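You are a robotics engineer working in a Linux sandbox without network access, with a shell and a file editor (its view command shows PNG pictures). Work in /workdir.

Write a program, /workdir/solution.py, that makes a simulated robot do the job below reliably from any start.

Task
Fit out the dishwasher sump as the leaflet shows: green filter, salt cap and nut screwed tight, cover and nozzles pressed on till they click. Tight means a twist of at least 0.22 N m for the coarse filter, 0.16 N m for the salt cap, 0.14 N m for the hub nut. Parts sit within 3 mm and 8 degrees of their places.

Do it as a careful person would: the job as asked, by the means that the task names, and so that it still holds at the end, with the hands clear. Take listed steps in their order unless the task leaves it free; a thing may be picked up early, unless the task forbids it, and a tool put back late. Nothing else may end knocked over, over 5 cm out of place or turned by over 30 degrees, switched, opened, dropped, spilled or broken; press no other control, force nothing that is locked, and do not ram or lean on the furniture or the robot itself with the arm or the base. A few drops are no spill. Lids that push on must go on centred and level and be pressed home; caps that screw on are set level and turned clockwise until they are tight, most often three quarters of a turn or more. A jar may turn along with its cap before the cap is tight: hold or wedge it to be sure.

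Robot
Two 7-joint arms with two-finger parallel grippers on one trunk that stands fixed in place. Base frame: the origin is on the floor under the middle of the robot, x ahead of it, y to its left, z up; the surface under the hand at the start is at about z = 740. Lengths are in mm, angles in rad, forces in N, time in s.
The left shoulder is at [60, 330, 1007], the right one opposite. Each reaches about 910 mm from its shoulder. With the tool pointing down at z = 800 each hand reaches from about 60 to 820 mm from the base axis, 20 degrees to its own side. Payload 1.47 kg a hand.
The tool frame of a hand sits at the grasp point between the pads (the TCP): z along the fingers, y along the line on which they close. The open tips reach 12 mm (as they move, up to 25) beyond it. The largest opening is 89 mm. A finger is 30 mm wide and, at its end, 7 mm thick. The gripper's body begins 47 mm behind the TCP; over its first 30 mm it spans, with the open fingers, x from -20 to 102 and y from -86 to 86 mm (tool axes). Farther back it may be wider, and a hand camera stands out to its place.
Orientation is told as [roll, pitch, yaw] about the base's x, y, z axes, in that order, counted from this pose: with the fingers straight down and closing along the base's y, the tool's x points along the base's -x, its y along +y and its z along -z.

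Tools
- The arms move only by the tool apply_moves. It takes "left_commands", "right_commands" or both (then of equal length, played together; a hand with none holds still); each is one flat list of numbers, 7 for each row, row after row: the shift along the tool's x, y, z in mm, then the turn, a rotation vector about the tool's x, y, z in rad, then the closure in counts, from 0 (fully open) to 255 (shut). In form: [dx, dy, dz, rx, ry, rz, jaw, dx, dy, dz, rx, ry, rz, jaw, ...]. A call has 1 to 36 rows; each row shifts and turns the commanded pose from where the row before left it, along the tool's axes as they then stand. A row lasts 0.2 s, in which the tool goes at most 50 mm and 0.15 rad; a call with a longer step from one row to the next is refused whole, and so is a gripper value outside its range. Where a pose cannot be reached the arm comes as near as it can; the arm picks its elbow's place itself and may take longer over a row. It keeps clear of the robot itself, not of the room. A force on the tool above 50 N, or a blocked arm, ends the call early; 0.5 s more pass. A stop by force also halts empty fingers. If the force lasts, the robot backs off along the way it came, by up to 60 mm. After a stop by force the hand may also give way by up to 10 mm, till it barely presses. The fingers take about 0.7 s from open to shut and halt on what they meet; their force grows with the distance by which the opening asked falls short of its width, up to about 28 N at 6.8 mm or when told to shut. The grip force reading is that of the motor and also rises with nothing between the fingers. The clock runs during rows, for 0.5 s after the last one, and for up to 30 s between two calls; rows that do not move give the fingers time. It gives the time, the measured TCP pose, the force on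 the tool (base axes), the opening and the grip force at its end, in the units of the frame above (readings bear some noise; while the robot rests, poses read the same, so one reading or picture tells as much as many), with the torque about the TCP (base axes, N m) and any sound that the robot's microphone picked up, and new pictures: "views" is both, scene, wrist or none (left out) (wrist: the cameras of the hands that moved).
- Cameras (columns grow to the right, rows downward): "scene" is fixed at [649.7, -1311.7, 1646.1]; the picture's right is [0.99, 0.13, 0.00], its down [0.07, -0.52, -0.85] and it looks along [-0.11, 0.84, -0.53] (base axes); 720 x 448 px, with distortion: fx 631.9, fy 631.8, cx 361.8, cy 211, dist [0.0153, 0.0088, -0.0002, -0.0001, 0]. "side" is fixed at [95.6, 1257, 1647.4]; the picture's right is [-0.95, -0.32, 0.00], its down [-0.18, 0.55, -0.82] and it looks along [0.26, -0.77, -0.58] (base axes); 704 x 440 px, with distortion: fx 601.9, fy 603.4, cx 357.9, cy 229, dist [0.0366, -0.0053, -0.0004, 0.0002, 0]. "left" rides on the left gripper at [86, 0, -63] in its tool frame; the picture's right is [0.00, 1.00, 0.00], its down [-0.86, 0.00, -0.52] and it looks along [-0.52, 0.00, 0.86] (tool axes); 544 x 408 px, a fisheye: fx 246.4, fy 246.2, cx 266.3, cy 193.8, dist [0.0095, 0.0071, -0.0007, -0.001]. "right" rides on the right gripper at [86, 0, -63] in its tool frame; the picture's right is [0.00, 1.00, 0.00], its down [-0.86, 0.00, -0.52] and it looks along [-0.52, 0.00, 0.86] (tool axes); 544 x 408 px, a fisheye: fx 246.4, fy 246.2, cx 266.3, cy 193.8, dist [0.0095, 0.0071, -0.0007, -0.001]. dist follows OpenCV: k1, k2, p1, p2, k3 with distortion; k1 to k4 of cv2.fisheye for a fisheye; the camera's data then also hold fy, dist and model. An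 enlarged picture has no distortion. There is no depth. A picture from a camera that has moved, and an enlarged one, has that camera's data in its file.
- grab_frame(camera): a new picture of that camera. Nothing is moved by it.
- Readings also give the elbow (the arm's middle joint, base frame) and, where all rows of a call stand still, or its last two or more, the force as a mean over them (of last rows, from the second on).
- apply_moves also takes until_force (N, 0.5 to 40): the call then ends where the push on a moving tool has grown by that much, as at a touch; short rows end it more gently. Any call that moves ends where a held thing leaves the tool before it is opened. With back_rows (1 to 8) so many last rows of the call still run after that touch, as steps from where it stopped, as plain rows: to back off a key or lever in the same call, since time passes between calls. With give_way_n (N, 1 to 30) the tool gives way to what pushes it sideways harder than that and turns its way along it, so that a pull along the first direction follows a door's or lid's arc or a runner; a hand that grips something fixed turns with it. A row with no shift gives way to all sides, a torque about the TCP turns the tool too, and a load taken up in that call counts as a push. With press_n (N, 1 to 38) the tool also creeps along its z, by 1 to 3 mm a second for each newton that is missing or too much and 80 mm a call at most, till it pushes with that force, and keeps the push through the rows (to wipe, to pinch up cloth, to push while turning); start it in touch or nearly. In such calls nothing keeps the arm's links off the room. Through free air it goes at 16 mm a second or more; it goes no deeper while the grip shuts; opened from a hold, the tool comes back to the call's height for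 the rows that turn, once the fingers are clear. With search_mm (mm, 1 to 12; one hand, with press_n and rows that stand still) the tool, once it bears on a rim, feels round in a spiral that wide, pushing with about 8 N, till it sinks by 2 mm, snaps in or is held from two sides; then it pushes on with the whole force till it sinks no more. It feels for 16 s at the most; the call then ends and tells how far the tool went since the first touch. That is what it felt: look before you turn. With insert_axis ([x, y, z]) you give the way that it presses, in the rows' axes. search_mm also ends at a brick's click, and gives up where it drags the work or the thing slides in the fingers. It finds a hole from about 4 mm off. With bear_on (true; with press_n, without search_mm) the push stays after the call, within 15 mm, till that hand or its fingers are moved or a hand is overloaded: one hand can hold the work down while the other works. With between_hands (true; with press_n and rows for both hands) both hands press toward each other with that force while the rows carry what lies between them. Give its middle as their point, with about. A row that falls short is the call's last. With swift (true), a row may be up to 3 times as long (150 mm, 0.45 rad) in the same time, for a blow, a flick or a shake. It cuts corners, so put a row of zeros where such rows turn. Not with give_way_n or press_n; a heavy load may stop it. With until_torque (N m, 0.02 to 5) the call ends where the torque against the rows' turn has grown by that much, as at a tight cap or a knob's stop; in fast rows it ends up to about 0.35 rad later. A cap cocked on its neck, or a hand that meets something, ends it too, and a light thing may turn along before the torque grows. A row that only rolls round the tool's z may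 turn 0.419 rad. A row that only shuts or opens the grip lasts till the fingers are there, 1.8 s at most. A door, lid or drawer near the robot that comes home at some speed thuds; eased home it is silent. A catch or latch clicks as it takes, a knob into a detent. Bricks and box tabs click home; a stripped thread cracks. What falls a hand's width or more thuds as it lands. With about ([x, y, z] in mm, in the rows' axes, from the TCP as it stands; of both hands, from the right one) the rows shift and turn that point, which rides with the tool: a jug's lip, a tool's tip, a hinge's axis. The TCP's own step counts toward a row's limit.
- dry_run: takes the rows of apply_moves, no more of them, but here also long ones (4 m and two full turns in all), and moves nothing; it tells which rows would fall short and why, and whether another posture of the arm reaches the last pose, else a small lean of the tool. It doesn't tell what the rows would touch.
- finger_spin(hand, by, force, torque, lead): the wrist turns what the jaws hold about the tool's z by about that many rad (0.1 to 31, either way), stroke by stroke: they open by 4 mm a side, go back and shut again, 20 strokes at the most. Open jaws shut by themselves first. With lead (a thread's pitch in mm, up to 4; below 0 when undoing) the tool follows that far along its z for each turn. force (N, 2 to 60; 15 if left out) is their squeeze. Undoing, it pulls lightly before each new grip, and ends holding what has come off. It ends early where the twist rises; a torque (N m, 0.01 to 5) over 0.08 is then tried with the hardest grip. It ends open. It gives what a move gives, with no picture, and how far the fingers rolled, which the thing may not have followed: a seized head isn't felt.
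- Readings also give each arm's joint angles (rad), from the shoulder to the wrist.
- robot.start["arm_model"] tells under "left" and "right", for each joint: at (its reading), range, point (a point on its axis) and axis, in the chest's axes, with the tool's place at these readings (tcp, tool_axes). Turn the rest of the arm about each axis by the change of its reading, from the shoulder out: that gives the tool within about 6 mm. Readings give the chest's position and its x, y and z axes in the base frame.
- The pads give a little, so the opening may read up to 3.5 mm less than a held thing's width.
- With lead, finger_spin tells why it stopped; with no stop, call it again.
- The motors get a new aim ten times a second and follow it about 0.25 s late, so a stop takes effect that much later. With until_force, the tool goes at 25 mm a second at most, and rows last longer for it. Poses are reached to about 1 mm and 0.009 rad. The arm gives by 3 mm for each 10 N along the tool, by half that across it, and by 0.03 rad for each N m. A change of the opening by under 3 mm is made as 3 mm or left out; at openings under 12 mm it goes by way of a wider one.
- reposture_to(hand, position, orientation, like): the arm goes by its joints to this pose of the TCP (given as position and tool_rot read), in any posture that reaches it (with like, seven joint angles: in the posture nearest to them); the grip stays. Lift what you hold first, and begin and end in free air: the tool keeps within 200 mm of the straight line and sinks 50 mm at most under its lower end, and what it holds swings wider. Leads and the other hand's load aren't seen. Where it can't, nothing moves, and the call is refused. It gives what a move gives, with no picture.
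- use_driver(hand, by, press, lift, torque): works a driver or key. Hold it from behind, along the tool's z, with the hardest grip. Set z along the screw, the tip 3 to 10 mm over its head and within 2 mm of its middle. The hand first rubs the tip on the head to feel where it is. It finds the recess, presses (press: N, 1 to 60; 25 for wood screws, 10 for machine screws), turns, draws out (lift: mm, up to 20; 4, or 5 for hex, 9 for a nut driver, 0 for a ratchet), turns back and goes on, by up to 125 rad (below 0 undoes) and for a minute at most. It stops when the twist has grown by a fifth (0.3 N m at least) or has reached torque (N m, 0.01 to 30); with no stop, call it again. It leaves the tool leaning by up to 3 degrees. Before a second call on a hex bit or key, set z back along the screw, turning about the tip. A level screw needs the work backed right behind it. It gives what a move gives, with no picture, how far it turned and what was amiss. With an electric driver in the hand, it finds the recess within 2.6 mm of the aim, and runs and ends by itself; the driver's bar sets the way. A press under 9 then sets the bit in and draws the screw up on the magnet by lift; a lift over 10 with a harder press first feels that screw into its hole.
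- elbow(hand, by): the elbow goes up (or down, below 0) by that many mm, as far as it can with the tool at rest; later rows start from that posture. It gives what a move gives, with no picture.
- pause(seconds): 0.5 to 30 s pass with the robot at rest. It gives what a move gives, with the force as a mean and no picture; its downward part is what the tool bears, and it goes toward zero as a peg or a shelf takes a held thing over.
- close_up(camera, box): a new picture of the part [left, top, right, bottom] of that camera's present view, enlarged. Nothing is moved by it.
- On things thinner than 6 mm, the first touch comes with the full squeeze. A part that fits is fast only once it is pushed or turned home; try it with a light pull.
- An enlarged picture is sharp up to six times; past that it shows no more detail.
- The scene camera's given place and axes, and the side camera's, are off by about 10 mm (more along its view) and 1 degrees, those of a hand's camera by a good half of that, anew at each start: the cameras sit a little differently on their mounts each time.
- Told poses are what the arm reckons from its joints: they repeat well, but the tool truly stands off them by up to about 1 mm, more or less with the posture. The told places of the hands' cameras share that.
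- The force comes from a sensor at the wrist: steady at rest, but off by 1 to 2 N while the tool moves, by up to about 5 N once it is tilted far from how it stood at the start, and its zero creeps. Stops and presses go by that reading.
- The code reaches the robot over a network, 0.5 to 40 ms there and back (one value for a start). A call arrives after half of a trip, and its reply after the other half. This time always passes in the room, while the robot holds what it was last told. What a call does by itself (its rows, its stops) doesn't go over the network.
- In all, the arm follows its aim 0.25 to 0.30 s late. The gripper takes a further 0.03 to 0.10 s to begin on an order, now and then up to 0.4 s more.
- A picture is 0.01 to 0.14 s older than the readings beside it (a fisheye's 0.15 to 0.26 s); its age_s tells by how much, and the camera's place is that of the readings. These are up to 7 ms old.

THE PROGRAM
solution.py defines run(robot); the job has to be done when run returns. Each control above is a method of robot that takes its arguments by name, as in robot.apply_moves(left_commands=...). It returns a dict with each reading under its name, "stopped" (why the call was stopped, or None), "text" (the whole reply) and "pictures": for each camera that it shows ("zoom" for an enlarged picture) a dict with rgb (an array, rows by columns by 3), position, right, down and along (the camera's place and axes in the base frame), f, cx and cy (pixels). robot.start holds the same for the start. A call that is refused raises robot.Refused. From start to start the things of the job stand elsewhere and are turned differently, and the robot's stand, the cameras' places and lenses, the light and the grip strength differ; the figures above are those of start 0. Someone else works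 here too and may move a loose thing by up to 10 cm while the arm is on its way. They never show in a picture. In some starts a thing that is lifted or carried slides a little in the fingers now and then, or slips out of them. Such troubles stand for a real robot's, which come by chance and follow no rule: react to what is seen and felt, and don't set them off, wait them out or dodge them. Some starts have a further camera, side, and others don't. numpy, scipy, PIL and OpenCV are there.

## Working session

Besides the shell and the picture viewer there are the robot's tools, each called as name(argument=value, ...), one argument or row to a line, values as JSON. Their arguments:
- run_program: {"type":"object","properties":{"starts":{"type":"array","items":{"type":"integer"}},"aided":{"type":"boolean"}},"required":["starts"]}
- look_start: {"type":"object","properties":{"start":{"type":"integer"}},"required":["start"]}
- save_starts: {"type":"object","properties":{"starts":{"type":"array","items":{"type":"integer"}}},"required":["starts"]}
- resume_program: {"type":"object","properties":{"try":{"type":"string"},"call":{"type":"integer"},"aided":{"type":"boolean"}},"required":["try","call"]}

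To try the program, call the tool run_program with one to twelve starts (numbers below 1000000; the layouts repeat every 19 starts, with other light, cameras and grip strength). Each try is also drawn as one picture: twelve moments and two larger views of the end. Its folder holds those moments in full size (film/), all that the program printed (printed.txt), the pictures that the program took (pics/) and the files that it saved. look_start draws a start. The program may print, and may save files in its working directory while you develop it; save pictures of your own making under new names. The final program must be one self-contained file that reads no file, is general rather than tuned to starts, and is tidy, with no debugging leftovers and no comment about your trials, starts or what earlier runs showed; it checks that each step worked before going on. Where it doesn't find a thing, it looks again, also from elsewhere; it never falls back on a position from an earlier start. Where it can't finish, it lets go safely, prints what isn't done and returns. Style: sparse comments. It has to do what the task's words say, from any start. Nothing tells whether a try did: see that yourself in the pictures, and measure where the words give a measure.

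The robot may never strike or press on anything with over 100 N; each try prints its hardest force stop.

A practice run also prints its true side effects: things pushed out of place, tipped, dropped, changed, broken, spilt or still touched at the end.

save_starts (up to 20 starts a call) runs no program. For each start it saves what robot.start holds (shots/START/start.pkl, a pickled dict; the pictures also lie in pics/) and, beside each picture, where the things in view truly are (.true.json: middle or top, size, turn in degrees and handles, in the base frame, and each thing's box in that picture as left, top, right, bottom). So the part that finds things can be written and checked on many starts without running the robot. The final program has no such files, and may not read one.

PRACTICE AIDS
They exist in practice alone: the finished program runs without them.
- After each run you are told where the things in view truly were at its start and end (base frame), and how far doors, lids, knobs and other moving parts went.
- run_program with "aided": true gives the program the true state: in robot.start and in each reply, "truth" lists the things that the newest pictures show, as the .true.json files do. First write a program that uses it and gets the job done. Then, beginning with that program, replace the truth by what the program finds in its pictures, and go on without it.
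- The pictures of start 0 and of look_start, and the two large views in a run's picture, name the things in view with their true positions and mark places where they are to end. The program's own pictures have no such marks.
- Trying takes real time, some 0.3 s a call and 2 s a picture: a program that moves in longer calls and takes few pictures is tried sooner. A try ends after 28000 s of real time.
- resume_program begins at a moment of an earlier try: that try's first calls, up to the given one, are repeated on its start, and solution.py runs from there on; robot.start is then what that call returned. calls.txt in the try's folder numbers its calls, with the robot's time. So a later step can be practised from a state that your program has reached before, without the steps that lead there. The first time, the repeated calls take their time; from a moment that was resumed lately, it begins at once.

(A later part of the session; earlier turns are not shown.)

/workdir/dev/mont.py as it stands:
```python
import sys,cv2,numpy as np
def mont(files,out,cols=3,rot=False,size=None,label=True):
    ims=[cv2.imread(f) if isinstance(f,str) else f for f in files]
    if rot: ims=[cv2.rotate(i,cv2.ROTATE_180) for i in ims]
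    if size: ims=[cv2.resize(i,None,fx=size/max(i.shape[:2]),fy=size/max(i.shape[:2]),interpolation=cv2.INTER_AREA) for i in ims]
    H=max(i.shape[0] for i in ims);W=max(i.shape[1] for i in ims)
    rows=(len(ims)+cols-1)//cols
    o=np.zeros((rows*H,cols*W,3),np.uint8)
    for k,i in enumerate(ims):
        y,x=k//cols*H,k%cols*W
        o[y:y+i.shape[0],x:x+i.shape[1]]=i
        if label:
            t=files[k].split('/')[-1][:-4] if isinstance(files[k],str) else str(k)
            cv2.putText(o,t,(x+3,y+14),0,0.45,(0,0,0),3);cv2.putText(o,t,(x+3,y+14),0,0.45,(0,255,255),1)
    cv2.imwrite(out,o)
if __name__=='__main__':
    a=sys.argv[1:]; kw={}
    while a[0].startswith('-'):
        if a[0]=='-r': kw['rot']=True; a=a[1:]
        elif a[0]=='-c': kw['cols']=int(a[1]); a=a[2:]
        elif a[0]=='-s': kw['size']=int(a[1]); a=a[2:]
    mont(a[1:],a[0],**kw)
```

```bash
cd /workdir && cat src/b_parts.py; ./py dev/mont.py -c 3 -s 420 /tmp/m.png runs/063_start183/pics/{1011,1014,1020,1023,1034,1038}_zoom.png
```

```text
# ---------------------------------------------------------------- the things, in mm from each one's underside

TABLE, FURNITURE, BOARD, DECK = 740.0, 1060.0, 8.0, 60.0
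WELL, DRAIN, PUMP, NECK, TOWER = (-55, -25), (92, -55), (36, -55), (82, 42), (0, 48)
SOCKETS = {"teal": (-55, 55, -95, 95), "orange": (-135, 135)}


class Kind:
    """What a thing looks like, and for a part how it is held and where it goes.

    folds: its symmetry about z (0 if round). tilts: the leans at which it comes to rest, the usual one first.
    grip: (width, height of the fingertips). waist: (width, height) where it can be pinched when it lies.
    seat: (x, y, z) on what bears it. entry: the height over its seat at which the two meet.
    thread: (pitch, turns, the twist that it needs, the twist that it is given).
    """

    def __init__(self, name, colour, shape, folds=0, tilts=(0,), grip=None, waist=None, seat=None, entry=0,
                 thread=None, clicks=False):
        self.name, self.colour, self.shape, self.folds, self.tilts = name, colour, shape, folds, np.radians(tilts)
        self.grip, self.waist, self.seat, self.entry, self.thread, self.clicks = grip, waist, seat, entry, thread, clicks
        self.height = shape.corners[-1, 2]


def rounded(a, b, r):
    return [(sx * (a - r) + r * np.cos(t), sy * (b - r) + r * np.sin(t))
            for k, (sx, sy) in enumerate([(1, 1), (-1, 1), (-1, -1), (1, -1)])
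            for t in np.linspace(k, k + 1, 5) * np.pi / 2]


def peg(r, height, bevel, at=(0, 0, 0)):
    return Turned([(0, 0), (r, 0), (r, height - bevel), (r - bevel, height), (0, height)], at)


def cap(bore, depth, outside):
    return Turned([(0, depth), (bore, depth), (bore, 0), *outside, (0, outside[-1][1])])


def tube(inner, outer, height, at):
    return Turned([(inner, 0), (outer, 0), (outer, height), (inner, height)], at)


SUMP = Kind("sump", "grey", folds=1, shape=Shape(
    [Slab(rounded(124.6, 89.8, 20), DECK - 10, DECK, posts=False),
     tube(17.5, 20, 8, (*PUMP, DECK)), peg(2.5, 13, 0.7, (*PUMP, DECK)), tube(20.7, 24.2, 15, (*NECK, DECK)),
     Turned([(0, 0), (20, 0), (16, 40), (9, 40), (9, 69.5), (7.5, 71), (0, 71)], (*TOWER, DECK)),
     peg(3, 8, 1.2, (-107, -62, DECK)), peg(3, 8, 1.2, (-3, 12, DECK))],
    [(*WELL, DECK, 28.1), (*DRAIN, DECK, 10.3)], step=3, bulk=[block((36, -100), (22, 34), 0, 45)]))
LEAFLET = Kind("leaflet", "print", folds=1, shape=Shape(
    [block((50, 0), (100, 412), 0, 1)], step=6,
    bulk=[block((d + 6, 0), (12, 470), 0, min(272, 1.62 * d + 22)) for d in range(0, 200, 12)]))
RAIL_BOARD = Kind("board with rails", "wood", folds=1, shape=Shape(
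    [block((0, 0), (320, 260), 0, BOARD)] + [block((100, y), (80, 8), BOARD, 15) for y in (70, -10)], step=5))
COLLAR_BOARD = Kind("board with collars", "wood", folds=1, shape=Shape(
    [block((0, 0), (320, 260), 0, BOARD)] + [tube(6, 10, 9, (x, y, BOARD)) for x in (-75, -125) for y in (5, 50, 95)],
    step=5, bulk=[peg(14, 7, 0.5, (10, 5, BOARD))]))

VALVE = Kind("check valve", "red", Shape([Turned([(0, 0), (8.6, 0), (10, 1.4), (10, 10), (13, 10), (13, 12), (6.5, 15),
                                                  (6.5, 26.5), (5, 28), (0, 28)])], step=1.5),
             tilts=(0, 114, 71, 180), grip=(13, 16), waist=(26, 11), seat=(*DRAIN, 50), entry=10)
IMPELLER = Kind("impeller", "grey", Shape([Turned([(2.8, 0), (16, 0), (16, 2), (6, 2), (6, 19.4), (5.4, 20), (2.8, 20)])]
                                          + [block((10.25, 0), (10.5, 2), 2, 12, k * TAU / 6) for k in range(6)], step=1.5),
                folds=6, tilts=(0, 90, 140), grip=(12, 13), waist=(32, 6), seat=(*PUMP, DECK), entry=13)
COVER = Kind("pump cover", "grey", Shape([cap(20.3, 22, [(23.4, 0), (23.4, 22.4), (22.4, 25)])]),
             tilts=(0, 90, 180), grip=(47, 11), waist=(47, 12), seat=(*PUMP, 60.5), entry=20, clicks=True)
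SALT_CAP = Kind("salt cap", "blue", Shape([cap(24.2, 15, [(28.5, 0), (28.5, 16.5), (27, 18)])]),
                tilts=(0, 90, 180), grip=(57, 6), waist=(57, 9), seat=(*NECK, DECK), entry=15, thread=(4, 1.5, 0.16, 0.25))
PLATE = Kind("sieve plate", "grey", Shape([block((0, 0), (120, 92), 0, 1.8), block((44, 0), (3.4, 35.5), 1.8, 18),
                                           block((-44, 0), (3.4, 35.5), 1.8, 18)],
                                          [(0, 0, 1.8, 28.2), (52, 37, 1.8, 3.8), (-52, -37, 1.8, 3.8)], step=3),
             folds=2, grip=(4, 5), seat=(*WELL, DECK), entry=8)
FINE_FILTER = Kind("fine filter", "grey", Shape([Turned([(24.4, 0), (25.8, 0), (27, 1.5), (27, 49.2), (31, 49.2), (31, 51.3),
                                                         (27.5, 51.3), (27.5, 60), (24.4, 60)])], step=2.5),
                   tilts=(0, 85, 180), grip=(55, 52), waist=(54, 29), seat=(*WELL, 13), entry=49)
COARSE_FILTER = Kind("coarse filter", "green", Shape([Turned([(0, 0), (21.6, 0), (23.6, 3.8), (23.6, 40.4), (27.5, 40.4),
                                                              (27.5, 43.7), (20, 43.7), (20, 3), (0, 3)]),
                                                      block((0, 0), (48.4, 8), 43.7, 60)], step=2.5),
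                     folds=2, tilts=(0, 85, 145, 180), grip=(8, 46), waist=(47, 22), seat=(*WELL, 34), entry=39,
                     thread=(4, 0.77, 0.22, 0.42))
RING = Kind("bearing ring", "yellow", Shape([Turned([(9.4, 0), (15.5, 0), (16, 0.5), (16, 4.5), (15.5, 5), (9.4, 5)])],
                                            step=1.5), grip=(32, 0.5), seat=(*TOWER, 100), entry=31)
SPRAY_ARM = Kind("spray arm", "grey", Shape([Slab([(149, -11.5), (149, 11.5), (15, 22), (-15, 22), (-149, 11.5),
                                                   (-149, -11.5), (-15, -22), (15, -22)], 0, 16, posts=False)],
                                            [(0, 0, 16, 9.35)] + [(x, 0, 16, 5.2) for x in sum(SOCKETS.values(), ())], step=3),
                 folds=2, grip=(45, 2.5), seat=(*TOWER, 105), entry=26)
NUT = Kind("hub nut", "grey", Shape([cap(9.3, 13, [(13.4, 0), (15, 1.6), (15, 13), (13.9, 16)])], step=1.5),
           tilts=(0, 90, 180), grip=(30, 4.5), waist=(30, 8), seat=(*TOWER, 121), entry=10, thread=(2, 4.5, 0.14, 0.24))
TEAL, ORANGE = (Kind(f"{colour} nozzle", colour, Shape([Turned([(0, 0), (3.8, 0), (5, 1.2), (5, 9), (9, 9), (9, 18), (6, 22),
                                                                (0, 22)])], step=1.2),
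                     tilts=(90, 64, 0, 180), waist=(18, 13.5), seat=(0, 0, 7), entry=9, clicks=True) for colour in SOCKETS)

SOCKET = Shape([], [(0, 0, 9, 5.2)])

FIXTURES = [SUMP, LEAFLET, COLLAR_BOARD, RAIL_BOARD]
HOLLOW = [COVER, SALT_CAP, FINE_FILTER, NUT]
NOZZLES = {TEAL: SOCKETS["teal"], ORANGE: SOCKETS["orange"]}
STEPS = [VALVE, IMPELLER, COVER, SALT_CAP, PLATE, FINE_FILTER, COARSE_FILTER, RING, SPRAY_ARM, NUT] + 4 * [TEAL] + 2 * [ORANGE]
```

View /tmp/m.png

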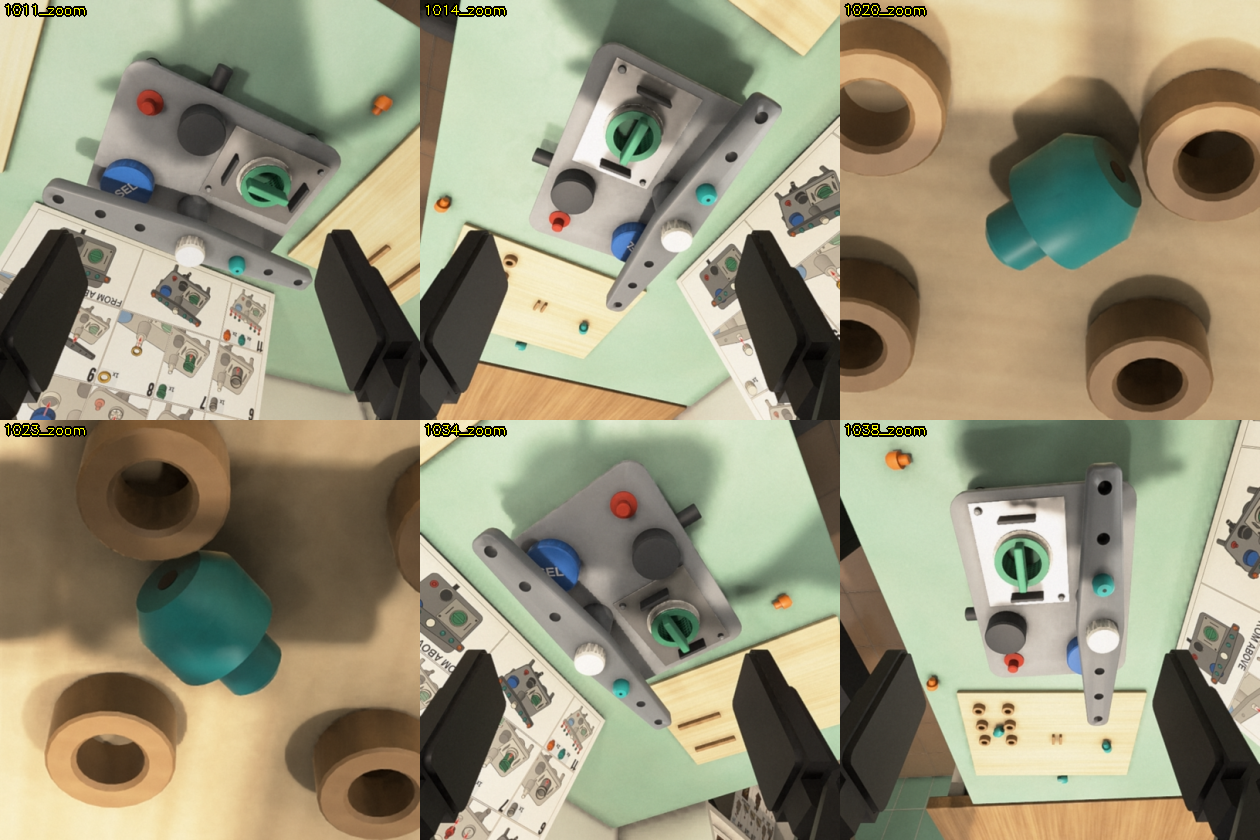

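```bash
cd /workdir && cat src/c_vision.py src/c2_spot.py
```

```text
# ---------------------------------------------------------------- fitting shapes to pictures

# ln(green / red), ln(green / blue) and their spread
COLOURS = {"red": (-0.9, 0.3, 0.22), "orange": (-0.5, 0.65, 0.14), "yellow": (-0.11, 0.68, 0.12),
           "wood": (-0.1, 0.29, 0.1), "grey": (-0.03, 0.07, 0.065), "mint": (0.125, 0.165, 0.06),
           "green": (0.43, 0.22, 0.12), "teal": (0.75, 0.05, 0.14), "blue": (0.45, -0.35, 0.16)}

# search widths of a fine fit in mm; the agreement of a thing that is seen; the scores of a likely and of a sure find
FINE, SEEN, LIKELY, SURE = (1.5, 1, 0.7, 0.5, 0.4, 0.3, 0.3), 0.28, 0.56, 0.9


def chroma(rgb):
    tones = np.log(cv2.GaussianBlur(rgb.astype(np.float32), (0, 0), 1.0) + 8)
    return tones[..., 1:2] - tones[..., ::2]


def table_tone(views):
    """The table's colour in these pictures: that of the greenest wide area."""
    tones = np.concatenate([chroma(view.rgb)[::6, ::6].reshape(-1, 2) for view in views])
    low, high = np.percentile(tones[:, 0], [70, 90])
    return np.median(tones[(tones[:, 0] >= low) & (tones[:, 0] <= high)], 0).tolist()


def colour_shares(rgb, table):
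    """How surely (0 to 255) each pixel has each colour, once the cast that shows on the table is taken out."""
    a, b = np.moveaxis(chroma(rgb) - np.float32(table) + np.float32(COLOURS["mint"][:2]), -1, 0)
    odds = {name: (1 + ((a - p) ** 2 + (b - q) ** 2) / (2 * s) ** 2) ** -4 for name, (p, q, s) in COLOURS.items()}
    total = sum(odds.values())
    return {name: (255 * odd / total + 0.5).astype(np.uint8) for name, odd in odds.items()}


class View:
    """An enlarged hand-camera picture; `blinds` are the (shape, pose) of things that may stand in its way."""

    def __init__(self, picture, tool, lens, blinds):
        self.tool, self.lens, self.blinds = tool, lens, blinds
        self.f, self.centre = picture["f"], np.array([picture["cx"], picture["cy"]])
        self.rgb = np.ascontiguousarray(picture["rgb"])
        self.size = np.array(self.rgb.shape[1::-1])

    @property
    def camera(self):
        return self.tool @ self.lens.mount

    def shares(self):
        return colour_shares(self.rgb, self.lens.table)

    def project(self, points):
        q = self.camera.local(points)
        return self.f * q[..., :2] / np.maximum(q[..., 2:], 1.0) + self.centre

    def rays(self, pixels):
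        q = (np.asarray(pixels, float) - self.centre) / self.f
        return unit(np.concatenate([q, np.ones_like(q[..., :1])], -1) @ self.camera.R.T)

    def at_height(self, pixels, z):
        rays, eye = self.rays(pixels), self.camera.p
        return eye + rays * (z - eye[2]) / np.minimum(rays[..., 2:], -1e-3)

    def shows(self, points):
        pixels = self.project(points)
        seen = (pixels > 4).all(1) & (pixels < self.size - 5).all(1)
        for shape, pose in self.blinds:
            if seen.any():
                seen[seen] = ~shape.hides(pose.local(points[seen]), pose.local(self.camera.p))
        return seen

    def edges(self, shape, pose):
        points, tangents = shape.edges(pose.local(self.camera.p))
        seen = self.shows(pose(points))
        return points[seen], tangents[seen]

    def screen(self, kind, pose):
        """Points on a screen through a thing, from its middle; which lie in its outline; how surely each has its colour."""
        centre, eye = pose(kind.shape.centre), self.camera.p
        span = np.linspace(-1, 1, 22) * (kind.shape.radius + 4)
        points = centre + np.array(list(itertools.product(span, span, [0]))) @ swing(Z, centre - eye).T
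        points = points[self.shows(points)]
        inside = np.isfinite(kind.shape.first_hit(pose.local(eye), unit(points - eye) @ pose.R))
        share = self.shares[kind.colour][tuple(np.rint(self.project(points)).astype(int).T[::-1])] / 255
        return points - centre, inside, share

    def overlap(self, kind, pose):
        """How well the kind's outline covers the pixels of its colour round about, from 0 to 1."""
        points, inside, share = self.screen(kind, pose)
        return float(share @ inside / (np.maximum(share, inside).sum() + 1)) if len(points) >= 30 else 0.0

    @functools.lru_cache(12)
    def tones(self, stride):
        return cv2.GaussianBlur(16 * np.sqrt(self.rgb.astype(np.float32) + 8), (0, 0), 0.75 * stride)

    def sample(self, pixels, stride):
        return cv2.remap(self.tones(stride), pixels.astype(np.float32), None, cv2.INTER_LINEAR, borderMode=cv2.BORDER_REPLICATE)

    def match(self, points, tangents, spread):
        """For each edge point: the way to the likeliest edge in the picture, in mm, and how sure that is."""
        camera = self.camera
        q, t = camera.local(points), tangents @ camera.R
        flat = q[:, :2] / q[:, 2:]
        along = unit(t[:, :2] - flat * t[:, 2:])
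        across = along[:, ::-1] * [1, -1]
        slope = np.c_[across, -(across * flat).sum(1)] * self.f / q[:, 2:]
        scale = np.linalg.norm(slope, axis=1)
        span = 2.5 * spread * scale.mean()
        stride = 1 if span < 14 else 2 if span < 36 else 4
        steps = np.arange(-int(max(4, span / stride)) - 2, int(max(4, span / stride)) + 3) * stride
        line = (self.f * flat + self.centre)[:, None] + steps[:, None] * across[:, None]
        profile = sum(self.sample(line + k * stride * along[:, None], stride) for k in (-2, 0, 2)) / 3
        rise = np.linalg.norm(profile[:, 2:] - profile[:, :-2], axis=2) / 2
        before, here, after = rise[:, :-2], rise[:, 1:-1], rise[:, 2:]
        finer = np.clip(0.5 * (before - after) / np.minimum(before - 2 * here + after, -1e-6), -0.5, 0.5)
        offsets = (steps[2:-2] + stride * finer) / scale[:, None]
        belief = ((here >= before) & (here > after)) * here ** 2 / (here ** 2 + 16) * np.exp(-(offsets / spread) ** 2 / 2)
        best = np.arange(len(points)), belief.argmax(1)
        return offsets[best], belief[best], (slope / scale[:, None]) @ camera.R.T


def doubt(shift, twist, axes=np.eye(3)):
    """The information in a pose that is known to within these mm and rad along the given axes."""
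    both = np.kron(np.eye(2), axes)
    return both @ np.diag(1 / np.r_[np.broadcast_to(shift, 3), np.broadcast_to(twist, 3)] ** 2) @ both.T


def fit(shape, pose, views, spreads, known=None, guess=None, lens=None):
    """Moves a shape onto its edges in the views, and with `lens` the camera's mount too: (pose, agreement)."""
    known, guess = doubt(30, 0.6) if known is None else known, guess or pose
    drawn, agreement = None, 0.0
    for spread in spreads:
        centre = pose(shape.centre)
        if drawn is None or norm(centre - drawn(shape.centre)) > 3 or norm(turn_of(pose.R @ drawn.R.T)) > 0.04:
            drawn, edges = pose, [view.edges(shape, pose) for view in views]
        H, b = np.eye(12), np.zeros(12)
        H[:6, :6] = known
        b[:6] = known @ np.r_[guess(shape.centre) - centre, turn_of(guess.R @ pose.R.T)]
        if lens:
            back = lens.mount.inv() @ lens.told
            H[6:, 6:] = doubt(6, 0.012)
            b[6:] = H[6:, 6:] @ np.r_[back.p, turn_of(back.R)]
        beliefs = []
        for view, (points, tangents) in zip(views, edges):
            if len(points) < 8:
                continue
            points = pose(points)
            offsets, belief, normals = view.match(points, tangents @ pose.R.T, spread)
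            J = np.c_[normals, np.cross(points - centre, normals), np.zeros((len(points), 6))]
            if lens:
                inner = normals @ view.camera.R
                J[:, 6:] = -np.c_[inner, np.cross(view.camera.local(points), inner)]
            weights = belief * min(1, 60 / len(points)) / (0.4 * spread) ** 2
            H += J.T @ (J * weights[:, None])
            b += J.T @ (weights * offsets)
            beliefs.append(belief)
        if not beliefs:
            return pose, 0.0
        step = np.linalg.solve(H, b)
        pose = pose.turned(turn(step[3:6]), centre) + step[:3]
        if lens:
            lens.mount = lens.mount @ Pose(step[6:9], turn(step[9:]))
        agreement = float(np.concatenate(beliefs).mean())
    return pose, agreement


# ---------------------------------------------------------------- finding things

CORNER, EXTENT, CELL = np.array([120, -800]), np.array([880, 1600]), 2


class Atlas:
    """Top views of the table, put together from many pictures."""

    def __init__(self, views):
        self.views, self.layers = views, []
        self.xs, self.ys = (np.arange(low, low + size, CELL) for low, size in zip(CORNER, EXTENT))
        for view in views:
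            rgb = cv2.GaussianBlur(view.rgb, (0, 0), 1.0)
            pixels = np.stack(np.meshgrid(*(np.arange(4, n, 8) for n in view.size)), -1)
            flat = pixels.reshape(-1, 2)
            weight = np.maximum(-view.rays(flat)[:, 2], 0) ** 6 * view.shows(view.at_height(flat, TABLE))
            weight = cv2.resize(weight.reshape(pixels.shape[:2]), rgb.shape[1::-1])
            weight *= np.interp(np.median(rgb, axis=2), [240, 252], [1, 0.1])
            self.layers.append((rgb, weight.astype(np.float32), view.shares))

    def table(self):
        """The cells of the table's top, whose ends are taken from its front half."""
        mint = ndimage.binary_opening(self.level("mint", TABLE)[0] > 0.5, iterations=8)
        rows, table = np.flatnonzero(mint.sum(1) > 60), np.zeros_like(mint)
        if len(rows):
            columns = np.flatnonzero(mint[rows[0]:rows[0] + 175].sum(0) > 12)
            table[rows[0]:rows[-1], columns[0]:columns[-1]] = True
        return table

    def level(self, colour, z):
        """For each cell at the height z: how surely it has this colour, and its edge as (cos, sin) of twice its angle."""
        size = (len(self.ys), len(self.xs))
        sums, weights = np.zeros((3, *size[::-1]), np.float32), 0.003
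        for view, (rgb, weight, shares) in zip(self.views, self.layers):
            plane = np.c_[CELL * Y, CELL * X, [self.xs[0], self.ys[0], z] - view.camera.p]
            warp = np.array([[view.f, 0, view.centre[0]], [0, view.f, view.centre[1]], [0, 0, 1]]) @ view.camera.R.T @ plane
            layers = 16 * np.sqrt(rgb + np.float32(8)), weight, shares.get(colour, shares["mint"]) / np.float32(255)
            tones, weight, share = (cv2.warpPerspective(layer, warp, size, flags=cv2.INTER_LINEAR | cv2.WARP_INVERSE_MAP)
                                    for layer in layers)
            ahead = warp[2, 0] * np.arange(size[0]) + warp[2, 1] * np.arange(size[1])[:, None] + warp[2, 2] > 0
            weight = cv2.erode(weight, None) * ahead
            gx, gy = cv2.Sobel(tones, -1, 0, 1) / 8, cv2.Sobel(tones, -1, 1, 0) / 8
            xx, yy, xy = (gx * gx).sum(2), (gy * gy).sum(2), (gx * gy).sum(2)
            if colour == "print":
                share = (1 - share) * (0.6 + (xx + yy) / (xx + yy + 30))
            sums += weight * np.array([share, (xx - yy) / (xx + yy + 30), 2 * xy / (xx + yy + 30)])
            weights = weights + weight
        return sums / weights

    def places(self, kind, floor, allowed, count):
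        """Where colour and edges are most like the kind seen from above: (likeness, x, y, yaw)."""
        shape = Shape(kind.shape.solids, kind.shape.rims, step=1)
        rest = resting(shape, kind.tilts[0], 0, 0, 0, 0)
        span = CELL * np.arange(-int(shape.radius / CELL) - 6, int(shape.radius / CELL) + 7)
        relief = shape.relief(rest, span, span)
        height, body = np.median(relief[relief > 0]), relief > 0
        fringe = ndimage.binary_dilation(body, iterations=4) & ~ndimage.binary_dilation(body)
        points, tangents = shape.edges(rest.local(1e4 * Z + X))
        points, tangents = rest(points), tangents @ rest.R.T
        kept = np.abs(points[:, 2] - height) < 10
        if kind is LEAFLET:
            fringe[span > -30], kept = False, kept & (points[:, 0] < -49)
        doubled = 2 * np.arctan2(tangents[kept, 0], -tangents[kept, 1])
        kernels = [body / body.sum() - fringe / fringe.sum()] + [
            np.histogram2d(*points[kept, :2].T, 2 * [np.r_[span, span[-1] + CELL] - CELL / 2], weights=part)[0] / kept.sum()
            for part in (np.cos(doubled), np.sin(doubled))]
        share, cos, sin = self.level(kind.colour, floor + height)
        yaws = np.arange(-0.8, 0.8, 0.03) if kind is LEAFLET else np.arange(0, np.pi, min(0.1, 6 / shape.radius))
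        best, turned, found = np.full_like(share, -1), np.zeros_like(share), []
        for yaw in yaws if shape.radius > 60 else [0.0]:
            spin = cv2.getRotationMatrix2D(((len(span) - 1) / 2,) * 2, np.degrees(yaw), 1)
            blob, u, v = (cv2.warpAffine(kernel.astype(np.float32), spin, kernel.shape) for kernel in kernels)
            c, s = np.cos(2 * yaw), np.sin(2 * yaw)
            likeness = cv2.filter2D(share, -1, blob) + cv2.filter2D(cos, -1, c * u - s * v) + cv2.filter2D(sin, -1, s * u + c * v)
            better = allowed & (likeness > best)
            best[better], turned[better] = likeness[better], yaw
        for _ in range(count):
            i, j = np.unravel_index(best.argmax(), best.shape)
            found.append((float(best[i, j]), self.xs[i], self.ys[j], float(turned[i, j])))
            best[np.hypot(self.xs[:, None] - self.xs[i], self.ys - self.ys[j]) < 0.8 * shape.radius] = -1
        return found


def resting(shape, tilt, yaw, x, y, floor):
    """The pose in which a shape leans toward yaw by tilt, with its middle over (x, y) and its foot on the floor."""
    R = turn(yaw * Z) @ turn(tilt * Y)
    return Pose([*([x, y] - (R @ shape.centre)[:2]), floor - min(0, (shape.points @ R[2]).min())], R)


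def rest_poses(kind, x, y, yaw, floor, tilts):
    """First guesses for a thing at this place: level or propped on an edge, and in its other ways of lying."""
    if kind in FIXTURES:
        return [resting(kind.shape, 0, yaw + half, x, y, floor) for half in (0, np.pi)[:1 if kind is LEAFLET else 2]]
    spins = [yaw] if kind.shape.radius > 60 else np.arange(0, TAU / kind.folds - 0.1, 0.36) if kind.folds else [0.0]
    prop, poses = min(0.3, 6 / kind.shape.radius), []
    for tilt in tilts:
        for lean, way in ([(tilt, way) for way in np.arange(10) * TAU / 10] if 0 < tilt < 3 else
                          [(tilt, 0)] + [(tilt + prop, way) for way in np.arange(4) * TAU / 4]):
            poses += [resting(kind.shape, lean, way, x, y, floor).spun(spin - way * bool(kind.folds)) for spin in spins]
    return poses


def best_fit(kind, poses, views, known, finest):
    """Fits from each first guess roughly, and from the best of them finely: (pose, score)."""
    def scored(pose, views, spreads):
        pose, agreement = fit(kind.shape, pose, views, spreads, known)
        overlap = np.mean([view.overlap(kind, pose) for view in views]) if kind in STEPS else 1
        return pose, agreement * min(1, overlap / 0.22) + 0.5 * overlap

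    spreads = (10, 8, 6, 5, 4, 3, 2, 1.5) if kind is SUMP else (4, 3, 2, 1.5)
    rough = sorted((scored(pose, views[:2], spreads) for pose in poses), key=lambda each: -each[1])
    return max((scored(pose, views, np.geomspace(2, finest, 7)) for pose, _ in rough[:3]), key=lambda each: each[1])


def centred(kind, pose, views):
    """The pose slid along the floor till its outline lies over the pixels of the kind's colour."""
    for _ in range(2):
        shifts = [(share / (share.sum() + 1) - inside / (inside.sum() + 1)) @ points
                  for points, inside, share in (view.screen(kind, pose) for view in views)]
        pose = pose + np.mean(shifts, 0) * [1, 1, 0]
    return pose


def pin_down(kind, pose, views, floor):
    """Fits a part that rests near this pose, however it lies: (pose, score)."""
    def near(tilts):
        return rest_poses(kind, *best(kind.shape.centre)[:2], pose.yaw, floor, tilts)

    def guesses():
        for tilts in (kind.tilts[:1], kind.tilts[1:], kind.tilts[:1]):
            yield [pose] + near(tilts)
        if len(kind.tilts) > 1 and (score < 0.7 or abs(angle(best.axis, Z) - kind.tilts[0]) > 0.4):
            yield [centred(kind, each, views) for each in near(kind.tilts)]
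            spins = np.arange(0, TAU / kind.folds, 0.36) if kind.folds else [0]
            yield [best.turned(turn((a + half) * Z), best(kind.shape.centre)).spun(spin)
                   for a, half, spin in itertools.product((0, 0.2, -0.2), (0, np.pi), spins)]

    best, score = pose, 0
    for poses in guesses():
        best, score = max((best, score), best_fit(kind, poses, views, doubt(10, 0.5), 0.3), key=lambda each: each[1])
        if score > SURE:
            break
    return best, score


def right_way_round(shape, pose, views):
    """The pose as it is, or else end for end if that explains more of the edges in the views."""
    fits = [fit(shape, each, views, (3, 2) + FINE, doubt(5, 0.2))
            for each in (pose, pose.turned(turn(np.pi * pose.R[:, 0]), pose(shape.centre)))]
    own, other = ((agreement - SEEN) * sum(len(view.edges(shape, each)[0]) for view in views) for each, agreement in fits)
    return fits[1][0] if other > max(1.1 * own, 0) else pose


def facing(views, point, count):
    """The views that show the point from most nearly above."""
    showing = [view for view in views if view.shows(point[None])[0]]
    return sorted(showing or views, key=lambda view: unit(point - view.camera.p)[2])[:count]
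```

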